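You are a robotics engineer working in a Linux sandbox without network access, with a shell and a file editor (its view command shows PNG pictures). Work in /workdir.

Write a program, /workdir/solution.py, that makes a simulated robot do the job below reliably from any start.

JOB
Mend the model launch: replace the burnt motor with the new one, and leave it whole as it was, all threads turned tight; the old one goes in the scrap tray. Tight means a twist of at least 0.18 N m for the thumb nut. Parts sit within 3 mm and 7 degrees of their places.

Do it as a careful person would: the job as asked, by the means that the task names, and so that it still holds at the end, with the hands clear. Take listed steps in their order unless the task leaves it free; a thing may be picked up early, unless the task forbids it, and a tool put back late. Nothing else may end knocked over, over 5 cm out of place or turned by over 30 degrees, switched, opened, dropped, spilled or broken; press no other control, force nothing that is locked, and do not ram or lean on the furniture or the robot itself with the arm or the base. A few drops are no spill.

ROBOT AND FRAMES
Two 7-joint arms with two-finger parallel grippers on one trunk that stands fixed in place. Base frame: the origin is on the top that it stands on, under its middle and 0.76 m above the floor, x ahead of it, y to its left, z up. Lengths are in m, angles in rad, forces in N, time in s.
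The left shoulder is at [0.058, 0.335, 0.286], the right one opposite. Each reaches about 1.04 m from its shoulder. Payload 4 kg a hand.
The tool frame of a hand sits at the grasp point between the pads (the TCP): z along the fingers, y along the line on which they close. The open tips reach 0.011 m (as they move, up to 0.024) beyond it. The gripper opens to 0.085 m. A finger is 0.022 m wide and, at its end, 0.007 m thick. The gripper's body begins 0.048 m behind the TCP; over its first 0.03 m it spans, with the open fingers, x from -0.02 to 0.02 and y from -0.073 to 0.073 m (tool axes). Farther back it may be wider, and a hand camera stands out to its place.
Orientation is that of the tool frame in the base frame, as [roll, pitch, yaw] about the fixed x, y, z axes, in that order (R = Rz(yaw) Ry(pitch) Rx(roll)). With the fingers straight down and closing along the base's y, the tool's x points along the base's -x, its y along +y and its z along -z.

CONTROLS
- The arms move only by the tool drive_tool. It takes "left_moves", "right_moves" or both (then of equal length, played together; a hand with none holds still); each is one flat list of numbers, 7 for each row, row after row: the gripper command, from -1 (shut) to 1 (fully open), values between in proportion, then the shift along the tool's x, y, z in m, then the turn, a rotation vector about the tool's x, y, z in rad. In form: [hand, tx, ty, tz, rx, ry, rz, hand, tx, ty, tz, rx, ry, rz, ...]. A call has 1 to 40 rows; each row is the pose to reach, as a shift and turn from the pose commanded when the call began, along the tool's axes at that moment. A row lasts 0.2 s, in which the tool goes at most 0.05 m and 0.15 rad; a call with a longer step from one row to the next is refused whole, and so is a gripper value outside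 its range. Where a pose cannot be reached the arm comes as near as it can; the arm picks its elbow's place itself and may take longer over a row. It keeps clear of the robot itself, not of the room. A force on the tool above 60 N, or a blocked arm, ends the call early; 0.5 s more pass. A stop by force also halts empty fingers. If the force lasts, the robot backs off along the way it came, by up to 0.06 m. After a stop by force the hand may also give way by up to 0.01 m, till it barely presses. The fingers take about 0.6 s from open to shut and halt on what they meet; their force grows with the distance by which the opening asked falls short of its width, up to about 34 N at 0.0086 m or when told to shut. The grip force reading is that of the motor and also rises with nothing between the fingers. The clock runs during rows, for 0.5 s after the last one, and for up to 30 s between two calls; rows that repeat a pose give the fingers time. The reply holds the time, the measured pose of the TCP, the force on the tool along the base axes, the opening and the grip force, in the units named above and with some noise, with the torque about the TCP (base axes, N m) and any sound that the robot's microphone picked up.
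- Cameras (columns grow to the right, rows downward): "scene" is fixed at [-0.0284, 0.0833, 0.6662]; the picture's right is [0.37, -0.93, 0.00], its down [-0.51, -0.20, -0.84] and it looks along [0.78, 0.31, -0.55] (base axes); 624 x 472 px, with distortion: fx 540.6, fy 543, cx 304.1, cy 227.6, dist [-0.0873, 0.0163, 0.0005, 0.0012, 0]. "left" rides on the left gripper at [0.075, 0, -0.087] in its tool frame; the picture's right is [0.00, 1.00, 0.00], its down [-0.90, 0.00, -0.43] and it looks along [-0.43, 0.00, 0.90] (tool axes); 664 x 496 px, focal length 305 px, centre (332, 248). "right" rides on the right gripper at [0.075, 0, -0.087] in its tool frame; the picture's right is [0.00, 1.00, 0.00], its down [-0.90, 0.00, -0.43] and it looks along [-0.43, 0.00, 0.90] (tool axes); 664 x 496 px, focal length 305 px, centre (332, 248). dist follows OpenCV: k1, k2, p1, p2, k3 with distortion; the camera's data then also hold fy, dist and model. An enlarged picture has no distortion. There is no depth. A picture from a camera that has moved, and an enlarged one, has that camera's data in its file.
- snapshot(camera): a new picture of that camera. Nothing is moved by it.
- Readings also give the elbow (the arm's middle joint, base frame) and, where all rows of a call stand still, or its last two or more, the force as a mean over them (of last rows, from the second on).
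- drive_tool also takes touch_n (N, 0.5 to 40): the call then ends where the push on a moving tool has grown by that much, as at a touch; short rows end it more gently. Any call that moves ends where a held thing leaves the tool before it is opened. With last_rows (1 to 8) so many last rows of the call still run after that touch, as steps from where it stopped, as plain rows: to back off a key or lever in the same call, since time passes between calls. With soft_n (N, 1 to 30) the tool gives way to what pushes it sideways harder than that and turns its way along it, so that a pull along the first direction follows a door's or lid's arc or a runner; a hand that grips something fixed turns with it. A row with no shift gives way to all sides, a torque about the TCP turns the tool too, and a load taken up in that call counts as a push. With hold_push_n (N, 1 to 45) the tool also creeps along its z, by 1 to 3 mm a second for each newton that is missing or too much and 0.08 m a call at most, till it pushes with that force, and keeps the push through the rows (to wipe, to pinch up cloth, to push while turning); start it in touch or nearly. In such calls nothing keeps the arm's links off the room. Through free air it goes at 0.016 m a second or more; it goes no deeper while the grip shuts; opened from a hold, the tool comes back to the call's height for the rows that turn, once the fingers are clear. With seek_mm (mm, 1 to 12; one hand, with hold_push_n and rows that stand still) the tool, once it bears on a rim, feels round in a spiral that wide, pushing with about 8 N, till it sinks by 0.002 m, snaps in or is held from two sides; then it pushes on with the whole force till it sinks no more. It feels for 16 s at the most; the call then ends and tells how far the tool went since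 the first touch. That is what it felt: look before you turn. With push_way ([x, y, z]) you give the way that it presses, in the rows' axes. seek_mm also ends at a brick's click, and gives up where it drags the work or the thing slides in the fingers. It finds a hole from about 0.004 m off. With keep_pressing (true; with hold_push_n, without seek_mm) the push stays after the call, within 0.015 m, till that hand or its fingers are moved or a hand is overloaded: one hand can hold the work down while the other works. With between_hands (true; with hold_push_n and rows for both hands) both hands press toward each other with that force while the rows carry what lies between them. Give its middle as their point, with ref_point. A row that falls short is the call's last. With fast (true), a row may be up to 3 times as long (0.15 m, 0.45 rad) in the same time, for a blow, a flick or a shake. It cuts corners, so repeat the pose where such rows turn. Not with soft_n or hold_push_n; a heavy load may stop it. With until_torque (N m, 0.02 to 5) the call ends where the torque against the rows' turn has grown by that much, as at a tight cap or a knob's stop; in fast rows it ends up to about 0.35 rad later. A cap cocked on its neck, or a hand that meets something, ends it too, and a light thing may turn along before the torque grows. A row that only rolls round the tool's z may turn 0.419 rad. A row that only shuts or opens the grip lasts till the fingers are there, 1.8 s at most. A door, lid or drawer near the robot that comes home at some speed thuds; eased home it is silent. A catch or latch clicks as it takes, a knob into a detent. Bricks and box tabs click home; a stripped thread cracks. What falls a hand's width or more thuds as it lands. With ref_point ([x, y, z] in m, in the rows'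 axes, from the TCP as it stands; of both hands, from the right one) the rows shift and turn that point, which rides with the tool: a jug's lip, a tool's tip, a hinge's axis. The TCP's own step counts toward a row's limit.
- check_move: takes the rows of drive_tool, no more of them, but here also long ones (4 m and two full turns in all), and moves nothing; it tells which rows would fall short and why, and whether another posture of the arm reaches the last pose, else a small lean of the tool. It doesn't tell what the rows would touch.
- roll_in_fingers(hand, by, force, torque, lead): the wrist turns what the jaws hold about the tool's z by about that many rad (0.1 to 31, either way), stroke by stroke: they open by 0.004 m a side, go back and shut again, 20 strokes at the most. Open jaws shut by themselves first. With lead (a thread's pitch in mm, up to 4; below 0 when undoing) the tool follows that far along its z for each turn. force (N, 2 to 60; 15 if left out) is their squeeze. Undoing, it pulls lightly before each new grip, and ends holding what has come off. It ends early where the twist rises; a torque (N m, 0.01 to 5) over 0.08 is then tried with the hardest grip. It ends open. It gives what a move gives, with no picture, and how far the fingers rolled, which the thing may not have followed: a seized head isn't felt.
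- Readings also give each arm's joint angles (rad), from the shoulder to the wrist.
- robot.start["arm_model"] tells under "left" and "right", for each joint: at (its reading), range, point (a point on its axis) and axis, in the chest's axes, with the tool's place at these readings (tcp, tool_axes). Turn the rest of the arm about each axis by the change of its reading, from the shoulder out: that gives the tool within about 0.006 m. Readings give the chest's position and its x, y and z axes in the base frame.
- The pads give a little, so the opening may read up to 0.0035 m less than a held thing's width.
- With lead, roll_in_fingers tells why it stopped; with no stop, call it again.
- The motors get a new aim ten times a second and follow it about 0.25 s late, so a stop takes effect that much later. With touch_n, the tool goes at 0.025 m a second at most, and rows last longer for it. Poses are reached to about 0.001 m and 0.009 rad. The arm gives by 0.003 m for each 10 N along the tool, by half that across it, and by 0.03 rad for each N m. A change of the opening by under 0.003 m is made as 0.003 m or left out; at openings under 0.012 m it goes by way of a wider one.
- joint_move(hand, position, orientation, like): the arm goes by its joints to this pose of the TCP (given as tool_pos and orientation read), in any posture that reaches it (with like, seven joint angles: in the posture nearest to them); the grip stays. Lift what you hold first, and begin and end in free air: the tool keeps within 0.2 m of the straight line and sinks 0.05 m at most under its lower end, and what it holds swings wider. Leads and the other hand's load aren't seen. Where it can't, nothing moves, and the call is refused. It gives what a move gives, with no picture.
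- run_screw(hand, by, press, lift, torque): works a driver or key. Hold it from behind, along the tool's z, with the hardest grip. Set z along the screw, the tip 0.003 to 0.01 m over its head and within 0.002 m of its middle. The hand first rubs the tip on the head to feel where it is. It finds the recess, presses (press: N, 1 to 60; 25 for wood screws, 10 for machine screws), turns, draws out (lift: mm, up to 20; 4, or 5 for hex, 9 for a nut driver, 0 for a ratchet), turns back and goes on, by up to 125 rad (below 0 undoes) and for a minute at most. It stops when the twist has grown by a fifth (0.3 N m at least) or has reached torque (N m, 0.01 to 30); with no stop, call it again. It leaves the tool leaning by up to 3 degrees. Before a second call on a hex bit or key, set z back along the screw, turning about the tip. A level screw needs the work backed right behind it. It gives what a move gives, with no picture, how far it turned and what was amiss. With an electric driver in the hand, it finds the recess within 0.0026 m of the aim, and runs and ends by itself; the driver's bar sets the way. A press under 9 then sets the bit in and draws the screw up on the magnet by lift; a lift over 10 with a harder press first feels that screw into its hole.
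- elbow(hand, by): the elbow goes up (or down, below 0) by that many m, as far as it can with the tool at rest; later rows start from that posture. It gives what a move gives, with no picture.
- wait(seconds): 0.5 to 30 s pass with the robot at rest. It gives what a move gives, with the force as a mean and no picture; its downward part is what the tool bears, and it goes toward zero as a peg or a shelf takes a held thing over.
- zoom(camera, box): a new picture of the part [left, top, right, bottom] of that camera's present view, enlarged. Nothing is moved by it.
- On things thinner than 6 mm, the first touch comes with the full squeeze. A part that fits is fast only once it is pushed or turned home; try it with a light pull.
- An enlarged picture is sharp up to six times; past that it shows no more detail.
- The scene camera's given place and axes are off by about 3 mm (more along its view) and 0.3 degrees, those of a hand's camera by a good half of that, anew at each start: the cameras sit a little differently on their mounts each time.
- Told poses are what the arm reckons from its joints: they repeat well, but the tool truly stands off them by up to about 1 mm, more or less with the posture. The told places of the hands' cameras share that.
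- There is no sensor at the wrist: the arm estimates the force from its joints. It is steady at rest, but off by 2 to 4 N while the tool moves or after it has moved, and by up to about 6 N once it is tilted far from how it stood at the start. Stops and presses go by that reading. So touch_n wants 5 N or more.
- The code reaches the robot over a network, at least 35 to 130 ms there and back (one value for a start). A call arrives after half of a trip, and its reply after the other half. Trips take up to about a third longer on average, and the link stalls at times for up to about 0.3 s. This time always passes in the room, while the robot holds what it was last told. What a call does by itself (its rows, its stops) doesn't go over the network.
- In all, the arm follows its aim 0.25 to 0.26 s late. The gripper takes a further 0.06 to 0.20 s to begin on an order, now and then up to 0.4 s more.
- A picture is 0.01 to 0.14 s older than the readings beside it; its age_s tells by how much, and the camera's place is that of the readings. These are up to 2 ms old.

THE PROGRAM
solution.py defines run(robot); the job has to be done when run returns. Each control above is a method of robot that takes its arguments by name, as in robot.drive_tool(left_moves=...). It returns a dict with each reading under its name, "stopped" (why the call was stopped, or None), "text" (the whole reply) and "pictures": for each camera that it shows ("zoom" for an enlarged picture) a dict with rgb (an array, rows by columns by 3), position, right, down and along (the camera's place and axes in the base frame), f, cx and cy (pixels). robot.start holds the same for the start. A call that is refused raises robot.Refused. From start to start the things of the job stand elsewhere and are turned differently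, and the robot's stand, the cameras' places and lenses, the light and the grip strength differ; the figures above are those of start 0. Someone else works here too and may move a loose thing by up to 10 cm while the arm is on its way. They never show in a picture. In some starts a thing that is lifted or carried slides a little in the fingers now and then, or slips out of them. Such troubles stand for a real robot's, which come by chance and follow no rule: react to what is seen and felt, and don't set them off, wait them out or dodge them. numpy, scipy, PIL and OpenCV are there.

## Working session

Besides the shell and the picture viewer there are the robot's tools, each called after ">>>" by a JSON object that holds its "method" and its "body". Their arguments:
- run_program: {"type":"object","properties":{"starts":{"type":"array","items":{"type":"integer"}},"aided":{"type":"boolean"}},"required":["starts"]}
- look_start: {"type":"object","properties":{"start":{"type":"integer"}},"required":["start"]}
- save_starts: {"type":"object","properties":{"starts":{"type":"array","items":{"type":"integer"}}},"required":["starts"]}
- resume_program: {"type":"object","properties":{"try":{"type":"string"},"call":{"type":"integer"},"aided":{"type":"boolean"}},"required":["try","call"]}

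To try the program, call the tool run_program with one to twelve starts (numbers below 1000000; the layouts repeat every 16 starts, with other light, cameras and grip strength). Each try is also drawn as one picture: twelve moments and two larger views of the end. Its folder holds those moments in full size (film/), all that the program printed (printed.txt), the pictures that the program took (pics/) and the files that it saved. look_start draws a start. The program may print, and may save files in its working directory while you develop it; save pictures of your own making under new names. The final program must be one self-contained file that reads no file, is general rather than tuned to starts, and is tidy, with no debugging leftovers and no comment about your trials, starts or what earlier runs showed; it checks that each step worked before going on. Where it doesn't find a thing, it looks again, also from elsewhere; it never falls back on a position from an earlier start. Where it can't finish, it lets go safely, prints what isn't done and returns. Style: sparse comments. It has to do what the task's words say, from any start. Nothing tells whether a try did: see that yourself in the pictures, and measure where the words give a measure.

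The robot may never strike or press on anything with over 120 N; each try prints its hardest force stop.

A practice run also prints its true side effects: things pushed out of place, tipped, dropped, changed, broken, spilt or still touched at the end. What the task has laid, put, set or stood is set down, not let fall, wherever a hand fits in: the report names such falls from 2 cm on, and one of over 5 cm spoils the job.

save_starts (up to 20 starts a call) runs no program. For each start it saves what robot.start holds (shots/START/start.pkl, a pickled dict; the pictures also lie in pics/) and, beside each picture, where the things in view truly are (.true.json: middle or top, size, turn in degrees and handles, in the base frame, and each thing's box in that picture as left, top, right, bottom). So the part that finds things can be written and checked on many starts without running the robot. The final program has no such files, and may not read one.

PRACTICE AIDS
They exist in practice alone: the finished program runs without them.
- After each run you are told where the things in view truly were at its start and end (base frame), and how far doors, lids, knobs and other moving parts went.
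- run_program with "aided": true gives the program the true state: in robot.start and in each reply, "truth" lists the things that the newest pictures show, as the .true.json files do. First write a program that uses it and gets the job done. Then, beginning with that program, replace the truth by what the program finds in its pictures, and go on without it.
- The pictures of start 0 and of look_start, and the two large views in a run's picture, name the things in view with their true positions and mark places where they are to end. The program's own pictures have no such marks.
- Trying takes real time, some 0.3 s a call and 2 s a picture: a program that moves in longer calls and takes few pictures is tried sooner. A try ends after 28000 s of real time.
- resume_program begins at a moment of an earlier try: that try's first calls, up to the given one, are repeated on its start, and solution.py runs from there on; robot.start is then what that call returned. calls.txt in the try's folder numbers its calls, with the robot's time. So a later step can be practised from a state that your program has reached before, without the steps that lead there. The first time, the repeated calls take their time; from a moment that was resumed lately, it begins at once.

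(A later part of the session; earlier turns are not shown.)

```bash
cd /workdir && ls && wc -l src/*.py && cat src/a_head.py src/b_shape.py
```

```text
dev
pics
runs
shots
solution.py
src
start0
tools_list.py
   85 src/a_head.py
  250 src/b_shape.py
  227 src/c_view.py
  132 src/d_hand.py
  317 src/e_bench.py
  446 src/f_job.py
 1457 total
"""Replaces the burnt motor of the model launch, with the left arm and its camera.

Poses are 4 x 4 matrices in the base frame. Shapes are written in millimetres and kept in metres.
"""
import dataclasses
import functools
import itertools

import cv2
import numpy as np
from numpy.lib.stride_tricks import sliding_window_view
from scipy.spatial.transform import Rotation

X, Y, Z = np.eye(3)
MM = 1e-3
DEG = np.pi / 180


class Trouble(Exception):
    """A step did not go as planned."""


class Dropped(Trouble):
    """The part is no longer in the fingers."""


# ---------------------------------------------------------------- poses

def rot(vector):
    return Rotation.from_rotvec(vector).as_matrix()


def rotvec(matrix):
    return Rotation.from_matrix(matrix[:3, :3]).as_rotvec()


def pose(position=(0, 0, 0), turn=np.eye(3)):
    T = np.eye(4)
    T[:3, :3], T[:3, 3] = turn, position
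    return T


def inv(T):
    return pose(-T[:3, :3].T @ T[:3, 3], T[:3, :3].T)


def apply(T, points):
    return np.asarray(points) @ T[:3, :3].T + T[:3, 3]


def unit(v):
    return v / np.maximum(np.linalg.norm(v, axis=-1, keepdims=True), 1e-12)


def angle(a, b):
    return float(np.arccos(np.clip(unit(a) @ unit(b), -1, 1)))


def wrap(a):
    return (a + np.pi) % (2 * np.pi) - np.pi


def heading(T):
    return float(np.arctan2(T[1, 0], T[0, 0]))


def swing(a, b):
    """The shortest rotation that takes direction a to direction b, as a vector."""
    axis = np.cross(a, b)
    if np.linalg.norm(axis) < 1e-9:
        axis = np.cross(a, X if abs(a[0]) < 0.9 else Y)
    return unit(axis) * angle(a, b)


def raised(T, by):
    return pose(by * Z) @ T


def backed(T, by):
    return T @ pose(-by * Z)


def at_height(T, z):
    return raised(T, z - T[2, 3])

# ---------------------------------------------------------------- shapes

def ring(radius, z, count=12, x=0.0, y=0.0):
    a = np.arange(count) * 2 * np.pi / count
    return np.stack([x + radius * np.cos(a), y + radius * np.sin(a), np.full(count, float(z))], 1)


def rectangle(x0, x1, y0, y1, z, corner=0.0):
    if not corner:
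        return np.array([[x0, y0, z], [x1, y0, z], [x1, y1, z], [x0, y1, z]], float)
    c = corner
    return np.array([[x0 + c, y0, z], [x1 - c, y0, z], [x1, y0 + c, z], [x1, y1 - c, z],
                     [x1 - c, y1, z], [x0 + c, y1, z], [x0, y1 - c, z], [x0, y0 + c, z]], float)


def along_x(points):
    return np.roll(points, 1, axis=1)


class Shape:
    """Convex solids, with points along the edges that show as lines and points over the faces."""

    def __init__(self, spacing):
        self.spacing = spacing
        self.faces, self.lines, self.patches = [], [], []
        self.lookalikes = [np.eye(4)]

    def line(self, a, b, normal, other=None, smooth=False):
        """An edge between two faces; a smooth one shows only where it is the outline."""
        a, b = np.array(a, float), np.array(b, float)
        count = int(np.linalg.norm(b - a) / self.spacing + 0.52)
        other = normal if other is None else other
        for s in (np.arange(max(count, 1)) + 0.5) / max(count, 1):
            self.lines.append([*(a + s * (b - a)) * MM, *unit(b - a), *normal, *other, smooth])

    def chain(self, points, normal, other=None, closed=True):
        for a, b in zip(points, np.roll(points, -1, axis=0) if closed else points[1:]):
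            self.line(a, b, normal, other)

    def loft(self, low, high, edges='low high side', colour=None):
        """The solid between two polygons that have the same number of corners."""
        low, high = np.array(low, float), np.array(high, float)
        corners = np.vstack([low, high])
        count = len(low)
        polygons = [np.array([low[i - 1], low[i], high[i], high[i - 1]]) for i in range(count)] + [low, high]
        normals = np.array([unit(np.cross(p, np.roll(p, -1, axis=0)).sum(0)) for p in polygons])
        normals *= np.sign([n @ (p.mean(0) - corners.mean(0)) for n, p in zip(normals, polygons)])[:, None]
        self.faces.append(np.c_[normals, (corners @ normals.T).max(0) * MM])
        for i in range(count):
            if 'low' in edges:
                self.line(low[i - 1], low[i], normals[i], normals[-2], 'rims' in edges)
            if 'high' in edges:
                self.line(high[i - 1], high[i], normals[i], normals[-1], 'rims' in edges)
            if 'side' in edges:
                following = normals[(i + 1) % count]
                self.line(low[i], high[i], normals[i], following, 'rims' in edges or normals[i] @ following > 0.78)
        for polygon, normal in zip(polygons, normals):
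            for point in spread(polygon, 2 * self.spacing):
                self.patches.append([*point * MM, *normal, -1 if colour is None else colour])

    def box(self, x0, x1, y0, y1, z0, z1, **options):
        self.loft(rectangle(x0, x1, y0, y1, z0), rectangle(x0, x1, y0, y1, z1), **options)

    def finish(self):
        lines, patches = np.reshape(self.lines, (-1, 13)), np.reshape(self.patches, (-1, 7))
        self.points, self.tangents, self.normals, self.others = np.split(lines[:, :12], 4, axis=1)
        self.smooth = lines[:, 12] > 0
        self.planes = np.vstack(self.faces)
        self.starts = np.cumsum([0] + [len(f) for f in self.faces[:-1]])
        patches = patches[self.distance(patches[:, :3] + 0.3 * MM * patches[:, 3:6]) > 0]
        self.skin, self.skin_normals, self.skin_colours = patches[:, :3], patches[:, 3:6], patches[:, 6].astype(int)
        self.hull = np.vstack([self.points, self.skin])
        self.middle, self.half = (self.hull.max(0) + self.hull.min(0)) / 2, np.ptp(self.hull, axis=0) / 2
        self.radius = float(np.linalg.norm(self.hull, axis=1).max())
        return self

    def distance(self, points):
        """How far points lie outside the shape; never more than the true distance."""
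        heights = points @ self.planes[:, :3].T - self.planes[:, 3]
        return np.maximum.reduceat(heights, self.starts, axis=-1).min(-1)

    def hides(self, points, eye):
        """Which points a solid hides from the eye; the solid that houses the eye hides none."""
        near, far = [p @ self.planes[:, :3].T - self.planes[:, 3] + 0.3 * MM for p in (points, eye)]
        slope = far - near
        crossing = -near / np.where(np.abs(slope) < 1e-9, 1e-9, slope)
        enter = np.maximum.reduceat(np.where(slope < 0, crossing, 0), self.starts, axis=1)
        leave = np.minimum.reduceat(np.where(slope < 0, 1, crossing), self.starts, axis=1)
        outside = np.maximum.reduceat(far, self.starts) > 5 * MM
        return ((np.minimum(leave, 1) > np.maximum(enter, 0)) & outside).any(1)

    def facing(self, eye):
        rays = eye - self.points
        first, second = (rays * self.normals).sum(1) > 0, (rays * self.others).sum(1) > 0
        return np.where(self.smooth, first != second, first | second)

    def coloured(self, eye):
        """Each colour of the shape, with its points that face the eye."""
        facing = (unit(eye - self.skin) * self.skin_normals).sum(1) > 0.3
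        return [(colour, np.flatnonzero(facing & (self.skin_colours == colour)))
                for colour in np.unique(self.skin_colours) if colour >= 0]


def spread(polygon, spacing):
    """Points spread over a flat convex polygon."""
    middle = polygon.mean(0)
    if len(polygon) == 4:
        a, b, c, d = polygon
        counts = [int(np.linalg.norm(q - a) / spacing) + 1 for q in (b, d)]
        s, t = [((np.arange(n) + 0.5) / n) for n in counts]
        return [(1 - v) * (a + u * (b - a)) + v * (d + u * (c - d)) for u in s for v in t]
    size = np.linalg.norm(polygon - middle, axis=1).max()
    return middle + 0.62 * (polygon - middle)[::1 if size > spacing else 4]


RED, ORANGE, BRASS, STEEL, CHARRED = range(5)
DECK_HEIGHT, FLOOR_HEIGHT, STUD_HEIGHT = 76.3, 46.7, 97.0


def boat_shape():
    """The origin is on the table under the stud, and x points aft."""
    s = Shape(4)
    x = np.array([-175, -150, -120, -90, -59, -30, 0, 35, 80, 141, 206])
    beam = np.array([0.01, 18.1, 35.2, 47.1, 54.6, 58.5, 59.9, 59.9, 59, 56, 50.4])
    well, rim, sole = x[4:10], beam[4:10] - 6, beam[4:10] * 0.765
    deck, floor = DECK_HEIGHT, FLOOR_HEIGHT

    def outline(xs, halves, z):
        side = np.c_[xs, halves, np.full(len(xs), z)]
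        return np.vstack([side * [1, -1, 1], side[::-1]])

    for line in outline(x, beam, deck), outline(well, rim, deck), outline(well, sole, floor):
        s.chain(line, Z)
    s.loft(outline(np.maximum(x[:5], -140 + np.arange(5)), 0.7 * beam[:5], 30), outline(x[:5], beam[:5], deck), '')
    s.loft(outline(x[9:], 0.75 * beam[9:], 30), outline(x[9:], beam[9:], deck), '')
    s.loft(outline(well, 0.75 * beam[4:10], 30), outline(well, sole + 6, floor), '')
    for side, i in itertools.product((-1, 1), range(5)):
        s.loft(*[np.array([[well[j], sole[j], floor], [well[j], sole[j] + 6, floor], [well[j], rim[j] + 6, deck],
                           [well[j], rim[j], deck]]) * [1, side, 1] for j in (i, i + 1)], '')
    s.box(-113.3, -61.7, -27.5, 27.5, 97, 98.9, edges='high')
    s.box(-110, -63, -25, 25, deck, 100, edges='')
    s.box(-135, 166, -55, 55, 0, 10, edges='')
    for chock in (-69, 117):
        s.box(chock, chock + 10, -44, 44, 10, 30, edges='')
    s.spacing = 2.5
    plate = [rectangle(-35.7, 61.5, -20.9, 20.9, z, 2) for z in (floor, 52.7)]
    s.loft(*plate, 'low high rims')
    s.box(-34.4, 60.2, -19.6, 19.6, 52.7, 54, edges='')
    s.loft(ring(5.5, 54), ring(5.5, 74), '')
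    s.loft(ring(3.1, 74, 16), ring(3.1, STUD_HEIGHT - 1.5, 16), 'side')
    s.box(-32, -20, -8, 8, 54, 77, edges='')
    s.loft(ring(3.05, 77, 16, -26), ring(3.05, 84, 16, -26), 'side')
    for post, side in itertools.product((17.05, 49.05), (-1, 1)):
        s.box(post, post + 5.9, side * 15.6, side * 20.05, 54, 67.1, edges='high side')
    for stop in (11, 57.5):
        s.box(stop, stop + 3.4, -13, 13, 54, 60, edges='')
    s.loft(along_x(ring(9, 65, 8, 0, 50)), along_x(ring(9, 72, 8, 0, 50)), '')
    s.loft(along_x(ring(3, 72, 16, 0, 49.1)), along_x(ring(3, 141, 16, 0, 49.1)), 'side')
    return s.finish()


def tray_shape():
    s = Shape(4)
    s.chain(rectangle(-59.8, 59.8, -44.8, 44.8, 27.8, 4.7), Z)
    s.chain(rectangle(-57.4, 57.4, -42.4, 42.4, 27.8, 2.7), Z)
    s.box(-56, 56, -41, 41, 0, 4, edges='', colour=RED)
    for side in (-1, 1):
        s.box(side * 55.5, side * 59.5, -41, 41, 0, 27.5, edges='', colour=RED)
        s.box(-56, 56, side * 40.5, side * 44.5, 0, 27.5, edges='', colour=RED)
    return s.finish()


def nut_shape():
    s = Shape(2.3)
    s.loft(ring(13.6, -5.5), ring(13.6, 5.5), colour=BRASS)
    s.loft(ring(7, -10.5), ring(7, -5.5), colour=BRASS)
    s.chain(ring(3.25, 5.5), Z)
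    s.chain(ring(3.25, -10.5), -Z)
    s.lookalikes = [pose(turn=rot(a * DEG * X) @ rot(b * DEG * Z)) for a in (0, 180) for b in (0, 15)]
    return s.finish()


def clamp_shape():
    s = Shape(2.5)
    s.box(-40.1, 40.1, -10.08, 10.08, -4.95, 4.95, colour=ORANGE)
    for side in (-1, 1):
        s.chain(ring(3.6, side * 4.95, x=-5), side * Z)
        s.chain(ring(3.45, side * 4.95, x=-31), side * Z)
    s.lookalikes.append(pose(turn=rot(np.pi * Z)))
    return s.finish()


def motor_shape(body, cap):
    """The pinion is at the +x end."""
    s = Shape(2.5)
    arc = np.arcsin(11.5 / 15) * np.linspace(-1, 1, 5)
    arc = np.r_[arc, arc + np.pi]

    def section(x):
        return np.c_[np.full(10, x), 15 * np.cos(arc), 15 * np.sin(arc)]

    s.loft(section(-20.6), section(-12.9), 'low side', cap)
    s.loft(section(-12.9), section(20.4), 'high side', body)
    for a, b in zip(section(-12.9), np.roll(section(-12.9), 1, axis=0)):
        s.line(a, b, unit((a + b) * [0, 1, 1]))
    for side, top in itertools.product((-1, 1), repeat=2):
        s.chain(rectangle(9.15, 15.1, side * 3.75, side * 6.25, top * 11.5), top * Z)
    s.loft(along_x(ring(4.7, 28.2, 10)), along_x(ring(4.7, 35, 10)))
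    s.lookalikes = [pose(turn=rot(a * DEG * Z) @ rot(b * DEG * X)) for a in (0, 180) for b in range(0, 180, 30)]
    return s.finish()


def pad_shape():
    """The light sides of the two pads at full opening, in the tool frame."""
    s = Shape(1.5)
    for side in (-1, 1):
        s.chain(along_x(rectangle(side * 44.3, side * 49.45, -26.35, 7.9, 11)), X)
        s.box(-11, 10.5, side * 44.3, side * 49.45, -26.35, 7.9, edges='')
    return s.finish()


def tip_length(opening):
    """How far the fingertips reach beyond the TCP; they swing forward as they close."""
    return 0.024 - 0.013 * (max(opening - 0.02, 0) / 0.065) ** 2


@functools.cache
def gripper_shape(opening_mm):
    s = Shape(3)
    half, tip = opening_mm / 2, tip_length(opening_mm * MM) / MM
    for side in (-1, 1):
        s.loft(rectangle(-11, 11, side * half, side * (half + 7), tip - 38),
               rectangle(-11, 11, side * half, side * (half + 7), tip - 3.5))
        s.loft(rectangle(-11, 11, side * half, side * (half + 7), tip - 3.5),
               rectangle(-8, 8, side * half, side * (half + 7), tip), 'high')
        s.loft(rectangle(-8, 8, side * (half + 7), side * (half + 13.5), tip - 38),
               rectangle(-6.5, 6.5, side * (half + 7), side * (half + 13), tip - 9), 'high side')
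    s.spacing = 7
    for side in (-1, 1):
        s.loft(rectangle(-14, 14, side * half, side * (half + 16), tip - 37),
               rectangle(-19, 19, side * half, side * min(half + 38, 75), tip - 50))
        s.box(-20, 20, side * min(half, 20), side * max(min(half + 38, 75), 66), -92, tip - 50)
    s.box(-21, 21, -25, 25, -92, -48)
    s.spacing = 12
    s.loft(ring(48, -350, 8), ring(48, -83, 8))
    s.box(-56, -30, -25, 25, -150, -83)
    s.box(40, 100, -46, 46, -117, -88.5)
    return s.finish()
```

```bash
cd /workdir && cat src/c_view.py src/d_hand.py
```

```text
# ---------------------------------------------------------------- seeing

class View:
    """A picture, with the camera's pose and what is known to stand in front of it."""

    def __init__(self, picture, camera, blockers=(), white=(1, 1, 1)):
        self.rgb = picture['rgb']
        self.white = np.float32(white)
        self.camera = camera
        self.eye = camera[:3, 3]
        self.f = picture['f']
        self.centre = np.array([picture['cx'], picture['cy']]) - 0.5
        self.size = np.array(self.rgb.shape[1::-1])
        self.blockers = list(blockers)
        self.image = (self.rgb.astype(np.float32) / 255) ** 0.7
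        self.cache = {}

    def project(self, points):
        local = (points - self.eye) @ self.camera[:3, :3]
        depth = np.maximum(local[..., 2], 1e-3)
        return self.centre + self.f * local[..., :2] / depth[..., None], depth

    def shows(self, points, blockers=()):
        pixels, depth = self.project(points)
        seen = (pixels > 3).all(1) & (pixels < self.size - 4).all(1) & (depth > 0.02)
        for shape, T in itertools.chain(self.blockers, blockers):
            if seen.any():
                back = inv(T)
                seen[seen] = ~shape.hides(apply(back, points[seen]), apply(back, self.eye))
        return seen

    def gradient(self, blur):
        """The colour gradients at this blur, and how steep one must be to stand out from the grain."""
        if blur not in self.cache:
            smooth = cv2.GaussianBlur(self.image, (0, 0), blur)
            gx, gy = [cv2.Sobel(smooth, cv2.CV_32F, *d, scale=blur / 8) for d in ((1, 0), (0, 1))]
            grain = np.median(np.sqrt((gx[::4, ::4] ** 2 + gy[::4, ::4] ** 2).sum(2)))
            self.cache[blur] = gx, gy, max(2.2 * grain, 0.007)
        return self.cache[blur]

    def edges(self, points, tangents, reach):
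        """For each edge point: how far across it the picture's edge lies, how plain that is, and which way."""
        pixels, depth = self.project(points)
        run = unit(self.project(points + 1e-4 * tangents)[0] - pixels)
        across = run[:, ::-1] * [-1, 1]
        scale = self.f / depth
        reach = np.maximum(reach * scale, 1.3)
        blur = 0.8 if np.median(reach) < 5 else 1.4 if np.median(reach) < 14 else 2.5
        gx, gy, grain = self.gradient(blur)
        count = int(np.clip(1.5 * reach.max() / blur, 3, 20))
        steps = np.arange(-count - 1, count + 2) / count
        comb = pixels[:, None] + (reach[:, None] * steps)[..., None] * across[:, None]
        combs = [(comb + shift * blur * run[:, None]).astype(np.float32) for shift in (-1.5, 0, 1.5)]
        gx, gy = [sum(cv2.remap(g, at, None, cv2.INTER_LINEAR) for at in combs) / 3 for g in (gx, gy)]
        nx, ny = across[:, 0, None, None], across[:, 1, None, None]
        steep = np.linalg.norm(gx * nx + gy * ny, axis=2)
        askew = np.linalg.norm(gx * ny - gy * nx, axis=2)
        before, here, after = steep[:, :-2], steep[:, 1:-1], steep[:, 2:]
        clear = np.maximum(here - 1.5 * askew[:, 1:-1], 0) * ((here >= before) & (here > after))
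        plain = clear ** 2 / (clear ** 2 + grain ** 2)
        best = (plain * (clear + 1e-9) ** 0.15 * (1 - 0.5 * steps[1:-1] ** 2)).argmax(1)
        pick = np.arange(len(points)), best
        bend = np.minimum((before + after - 2 * here)[pick], -1e-9)
        offset = (steps[1:-1][best] + np.clip(0.5 * (before - after)[pick] / bend, -0.5, 0.5) / count) * reach
        ray = (pixels - self.centre) / self.f
        way = np.c_[across, -(across * ray).sum(1)] @ self.camera[:3, :3].T
        return offset / scale, plain[pick], way, reach / scale

    def colours(self):
        """How much each pixel looks like each of the parts' colours; glare looks half like any."""
        rgb = cv2.GaussianBlur(self.rgb.astype(np.float32), (0, 0), 0.8)
        red, green, blue = np.moveaxis(np.log(rgb / self.white + 6), 2, 0)
        hue, depth = np.arctan2(green - blue, red - green) / DEG, np.hypot(green - blue, red - green)
        light = red - np.percentile(red[::4, ::4], 80)

        def ramp(value, low, high):
            return np.clip((value - low) / (high - low), 0, 1)

        layers = [ramp(abs(hue - 6), 20, 12) * ramp(depth, 0.3, 0.65),
                  ramp(abs(hue - 61), 13, 8) * ramp(depth, 0.65, 1.0),
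                  ramp(abs(hue - 76), 14, 8) * ramp(depth, 0.65, 1.0),
                  ramp(depth, 0.35, 0.18) * ramp(light, -1.1, -0.7),
                  ramp(abs(hue - 44), 15, 9) * ramp(abs(depth - 0.6), 0.42, 0.28) * ramp(light, -0.25, -0.55)]
        return np.maximum(np.float32(layers), 0.5 * ramp(rgb[..., 0], 240, 252))

    def read(self, layer, points):
        column, row = np.clip(np.round(self.project(points)[0]), 0, self.size - 1).astype(int).T
        return layer[row, column]

    def maps(self, zoom):
        """The picture shrunk by zoom: a map of nearby edges for each of eight directions, then the colours."""
        if ('maps', zoom) not in self.cache:
            small = cv2.resize(self.image, None, fx=zoom, fy=zoom, interpolation=cv2.INTER_AREA)
            small = cv2.GaussianBlur(small, (0, 0), 0.6)
            gx, gy = [cv2.Sobel(small, cv2.CV_32F, *d, scale=1 / 8) for d in ((1, 0), (0, 1))]
            doubled = (gx * gx - gy * gy).sum(2) + 2j * (gx * gy).sum(2)
            steep = np.sqrt(np.abs(doubled))
            grain = max(2.5 * np.median(steep), 0.012)
            plain = steep ** 2 / (steep ** 2 + grain ** 2)
            layers = []
            for k in range(8):
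                layer = plain * np.maximum(np.cos(np.angle(doubled) - k * np.pi / 4), 0) ** 2
                layer = layer.astype(np.float32) * (steep >= 0.75 * cv2.dilate(steep, np.ones((3, 3))))
                layer = 0.7 * cv2.dilate(layer, np.ones((3, 3))) + 0.3 * layer
                layers.append(layer - 0.6 * cv2.blur(layer, (15, 15)))
            layers += [cv2.resize(c, small.shape[1::-1], interpolation=cv2.INTER_AREA) for c in self.colours]
            self.cache['maps', zoom] = np.array(layers)
        return self.cache['maps', zoom]

    def scan(self, shape, T, shifts, cell):
        """How well the shape's edges and colours match, to about cell mm, at each shift from the pose."""
        eye = apply(inv(T), self.eye)
        lines = some(np.flatnonzero(shape.facing(eye)), 56)
        points = apply(T, shape.points[lines])
        run = self.project(points + 1e-4 * shape.tangents[lines] @ T[:3, :3].T)[0] - self.project(points)[0]
        layer = np.round(np.arctan2(run[:, 0], -run[:, 1]) * 8 / np.pi).astype(np.int32) % 8
        for colour, patches in shape.coloured(eye):
            patches = some(patches, 10)
            points = np.vstack([points, apply(T, shape.skin[patches])])
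            layer = np.r_[layer, np.full(len(patches), 8 + colour, np.int32)]
        zoom = min(1.0, 2 ** (round(3 * np.log2(self.project(T[:3, 3])[1] / (self.f * cell * MM))) / 3))
        maps = self.maps(zoom)
        local, shifts = [np.float32(p @ self.camera[:3, :3]) for p in (points - self.eye, shifts)]
        scale = np.float32(self.f * zoom) / np.maximum(local[:, 2] + shifts[:, 2, None], 0.01)
        column, row = [np.clip((local[:, i] + shifts[:, i, None]) * scale + np.float32((self.centre[i] + 0.5) * zoom),
                               0, maps.shape[2 - i] - 1).astype(np.int32) for i in (0, 1)]
        return maps.ravel()[(layer * maps.shape[1] + row) * maps.shape[2] + column].mean(1)


def some(items, count):
    return items[np.linspace(0, len(items) - 1, min(len(items), count)).astype(int)]


def grid(step, *halves):
    return np.array(list(itertools.product(*[np.arange(-(h // step), h // step + 1) * step * MM for h in halves])))


def visible_edges(shape, T, view, blockers):
    """The edge points of a shape that a view shows, and the share that they are of those facing it."""
    facing = np.flatnonzero(shape.facing(apply(inv(T), view.eye)))
    facing = facing[~shape.hides(shape.points[facing], apply(inv(T), view.eye))]
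    seen = facing[view.shows(apply(T, shape.points[facing]), blockers)]
    return seen, len(seen) / max(len(facing), 1)


def fit(shape, T, views, slack, blockers=(), reaches=(4, 2.5, 1.5, 1, 0.6, 0.6), axes=np.eye(3), prior=None):
    """Moves a shape till its edges lie on the pictures' edges.

    slack says how far it may shift (mm) and turn (degrees) along the given axes.
    """
    prior = T if prior is None else prior
    frame = np.kron(np.eye(2), axes)
    stiffness = frame @ np.diag((np.array(slack) * ([MM] * 3 + [DEG] * 3)) ** -2.0) @ frame.T
    for turn, reach in enumerate(reaches):
        if turn % 2 == 0:
            seen = [visible_edges(shape, T, view, blockers)[0] for view in views]
        rows = []
        for view, which in zip(views, seen):
            if len(which) > 3:
                points = apply(T, shape.points[which])
                offset, plain, way, span = view.edges(points, shape.tangents[which] @ T[:3, :3].T, reach * MM)
                rows.append(np.c_[way, np.cross(points - T[:3, 3], way), offset, plain, span])
        if not rows:
            break
        rows = np.vstack(rows)
        J, offset, plain, span = rows[:, :6], *rows[:, 6:].T
        away = np.r_[prior[:3, 3] - T[:3, 3], rotvec(prior[:3, :3] @ T[:3, :3].T)]
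        step = np.zeros(6)
        for width in (1.0, 0.5, 0.3):
            weight = plain / (1 + ((offset - J @ step) / (width * span)) ** 2) ** 2
            weight *= min(1, 60 / len(J)) / (0.25 * span) ** 2
            step = np.linalg.solve(J.T * weight @ J + stiffness, J.T @ (weight * offset) + stiffness @ away)
        T = pose(T[:3, 3] + step[:3], rot(step[3:]) @ T[:3, :3])
    return T


def support(shape, T, views, blockers=()):
    """The share of a shape's visible edges that the pictures bear out, and how much of it they show."""
    total = count = shown = 0
    for view in views:
        which, share = visible_edges(shape, T, view, blockers)
        if len(which) > 3:
            offset, plain, _, span = view.edges(apply(T, shape.points[which]),
                                                shape.tangents[which] @ T[:3, :3].T, 0.7 * MM)
            total += (plain * np.clip(1.6 - 1.2 * np.abs(offset) / span, 0, 1)).sum()
            count += len(which)
            shown = max(shown, share)
    return total / max(count, 1), shown


def likeness(shape, T, views, blockers=()):
    """How well the pictures bear out the least well matched of a shape's colours."""
    samples = {}
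    for view in views:
        for colour, patches in shape.coloured(apply(inv(T), view.eye)):
            points = apply(T, shape.skin[patches])
            points = points[view.shows(points, [*blockers, (shape, T)])]
            samples.setdefault(colour, []).extend(view.read(view.colours[colour], points))
    return min([np.mean(s) for s in samples.values() if len(s) > 2], default=0.5)


def credit(shape, T, views, blockers=()):
    """How sure it is that the shape lies there, from 0 to 1."""
    score, shown = support(shape, T, views, blockers)
    sunk = -min([other.distance(apply(inv(U) @ T, shape.skin)).min() for other, U in blockers], default=0)
    return (score * min(1, shown / 0.4) * min(1, 0.3 + likeness(shape, T, views, blockers) / 0.6)
            * np.clip(1.3 - sunk / (10 * MM), 0.3, 1))


def search(shape, views, turns, places, cell, slack, blockers=(), count=24, hints=(), axes=np.eye(3)):
    """Tries the shape in each turn at each place, fits the likeliest poses, and gives the best with its credit."""
    middle = places.mean(0)
    weights = [0.1 + view.shows(places + 5 * MM * Z, blockers) for view in views]
    guesses = [(np.inf, T) for T in hints]
    for turn in turns:
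        scores = sum(weight * view.scan(shape, pose(middle, turn), places - middle, cell)
                     for view, weight in zip(views, weights)) / (0.5 + sum(weights))
        guesses.append((scores.max(), pose(places[scores.argmax()], turn)))
    guesses.sort(key=lambda guess: -guess[0])
    reaches = cell * np.array([2, 1.5, 1, 0.6])
    fits = [fit(shape, T, views, slack, blockers, reaches, axes) for _, T in guesses[:count]]
    fits.sort(key=lambda T: -credit(shape, T, views, blockers))
    fits = [fit(shape, T @ twin, views, slack, blockers, (2, 1.5, 1, 1, 0.6, 0.6), axes)
            for T in fits[:3] for twin in shape.lookalikes]
    return max(((credit(shape, T, views, blockers), T) for T in fits), key=lambda found: found[0])


# ---------------------------------------------------------------- the arm

SHOULDER = np.array([0.058, 0.335, 0.286])
UPPER_ARM, FOREARM, WRIST_TO_TCP = 0.421, 0.314, 0.31
WRIST_REACH = 0.722
FULL_OPENING = 0.085
DOWN = np.diag([1.0, -1.0, -1.0])


def tool_pose(position, yaw, lean=(0, 0, 0)):
    """Fingers down with the camera on the side given by yaw, then leant by a level rotation vector."""
    return pose(position, rot(lean) @ rot(yaw * Z) @ DOWN)


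def told_pose(reply, side):
    return pose(reply[side + '_tool_pos'], Rotation.from_euler('xyz', reply[side + '_orientation']).as_matrix())


def bearing(position):
    return float(np.arctan2(position[1] - SHOULDER[1], position[0] - SHOULDER[0]))


def lean_of(T):
    return angle(-Z, T[:3, 2])


def to_wrist(T):
    return T[:3, 3] - WRIST_TO_TCP * T[:3, 2] - SHOULDER


def wrist_angles(T):
    """How far the wrist is bent and twisted when the elbow is up."""
    line = to_wrist(T)
    length = np.linalg.norm(line)
    dip = np.arccos(np.clip((FOREARM ** 2 + length ** 2 - UPPER_ARM ** 2) / (2 * FOREARM * length), -1, 1))
    x, y, z = (np.cos(dip) * line / length + np.sin(dip) * unit(np.cross(np.cross(Z, line), line))) @ T[:3, :3]
    return np.arccos(np.clip(z, -1, 1)), np.arctan2(y, x)


def reachable(T):
    if np.linalg.norm(to_wrist(T)) > WRIST_REACH:
        return False
    bend, twist = wrist_angles(T)
    return 20 * DEG < bend < 110 * DEG and abs(twist) < 155 * DEG


def within_reach(T, pivot=None):
    """The pose, leant outward about the pivot by as little as the arm needs."""
    pivot = T[:3, 3] if pivot is None else pivot
    notch = pose(pivot, rot(rot(bearing(pivot) * Z) @ -Y * DEG)) @ pose(-pivot)
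    for _ in range(60):
        if np.linalg.norm(to_wrist(T)) <= WRIST_REACH:
            break
        T = notch @ T
    return T


def between(start, goal, step):
    """Poses a row apart from start to goal, twisting the way round that the wrist allows."""
    lean, final_lean = swing(-Z, start[:3, 2]), swing(-Z, goal[:3, 2])
    yaw = heading(rot(-lean) @ start[:3, :3])
    spin = wrist_angles(goal)[1] - wrist_angles(start)[1]
    spin += wrap(heading(rot(-final_lean) @ goal[:3, :3]) - yaw - spin)
    shift, tip = goal[:3, 3] - start[:3, 3], final_lean - lean
    count = int(max(np.linalg.norm(shift) / step, abs(spin) / 0.14 + np.linalg.norm(tip) / 0.1)) + 1
    return [tool_pose(start[:3, 3] + s * shift, yaw + s * spin, lean + s * tip)
            for s in np.arange(1, count + 1) / count]


class Hand:
    def __init__(self, robot):
        self.robot = robot
        self.read(robot.start)
        self.aim = self.pose
        self.opening = FULL_OPENING

    def read(self, reply):
        self.pose = told_pose(reply, 'left')
        self.width = reply['left_gripper_width']
        return reply

    def drive(self, steps, **options):
        """Runs rows of (shift, turn) from the present aim. True if a touch or a torque ended them."""
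        grip = 2 * self.opening / FULL_OPENING - 1
        rows = [float(v) for shift, turn in steps for v in (grip, *shift, *turn)]
        reply = self.read(self.robot.drive_tool(left_moves=rows, **options))
        self.aim = self.aim @ pose(steps[-1][0], rot(steps[-1][1]))
        stopped = reply['stopped'] or ('out of reach' in reply['text'] and 'the pose is out of reach')
        if not stopped:
            return False
        self.aim = self.pose
        if 'left the tool' in stopped:
            raise Dropped('the part slipped out of the fingers')
        if 'asked' not in stopped:
            raise Trouble(stopped)
        return True

    def follow(self, path, **options):
        while path:
            steps = []
            for T in inv(self.aim) @ np.array(path[:40]):
                steps.append((T[:3, 3], rotvec(T)))
                if np.linalg.norm(steps[-1][1]) > 2.7:
                    break
            if self.drive(steps, **options):
                return True
            path = path[len(steps):]
        return False

    def line(self, goal, step, **options):
        return self.follow(between(self.aim, goal, step), **options)

    def settle(self, goal, tolerance=2 * MM):
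        """Takes out what the tool misses a pose in free air by."""
        for _ in range(4):
            self.aim = self.pose
            miss = inv(goal) @ self.pose
            if np.linalg.norm(miss[:3, 3]) + 0.05 * np.linalg.norm(rotvec(miss)) < tolerance:
                return
            self.line(goal, 0.02)
        if np.linalg.norm(miss[:3, 3]) > 3 * MM:
            raise Trouble('the arm does not reach its aim')

    def set_opening(self, opening):
        self.opening = float(np.clip(opening, 0, FULL_OPENING))
        self.drive([(np.zeros(3), np.zeros(3))])

    def spin(self, by, **options):
        count = int(abs(by) / 0.415) + 1
        return self.drive([(np.zeros(3), by * i / count * Z) for i in range(1, count + 1)], **options)
```

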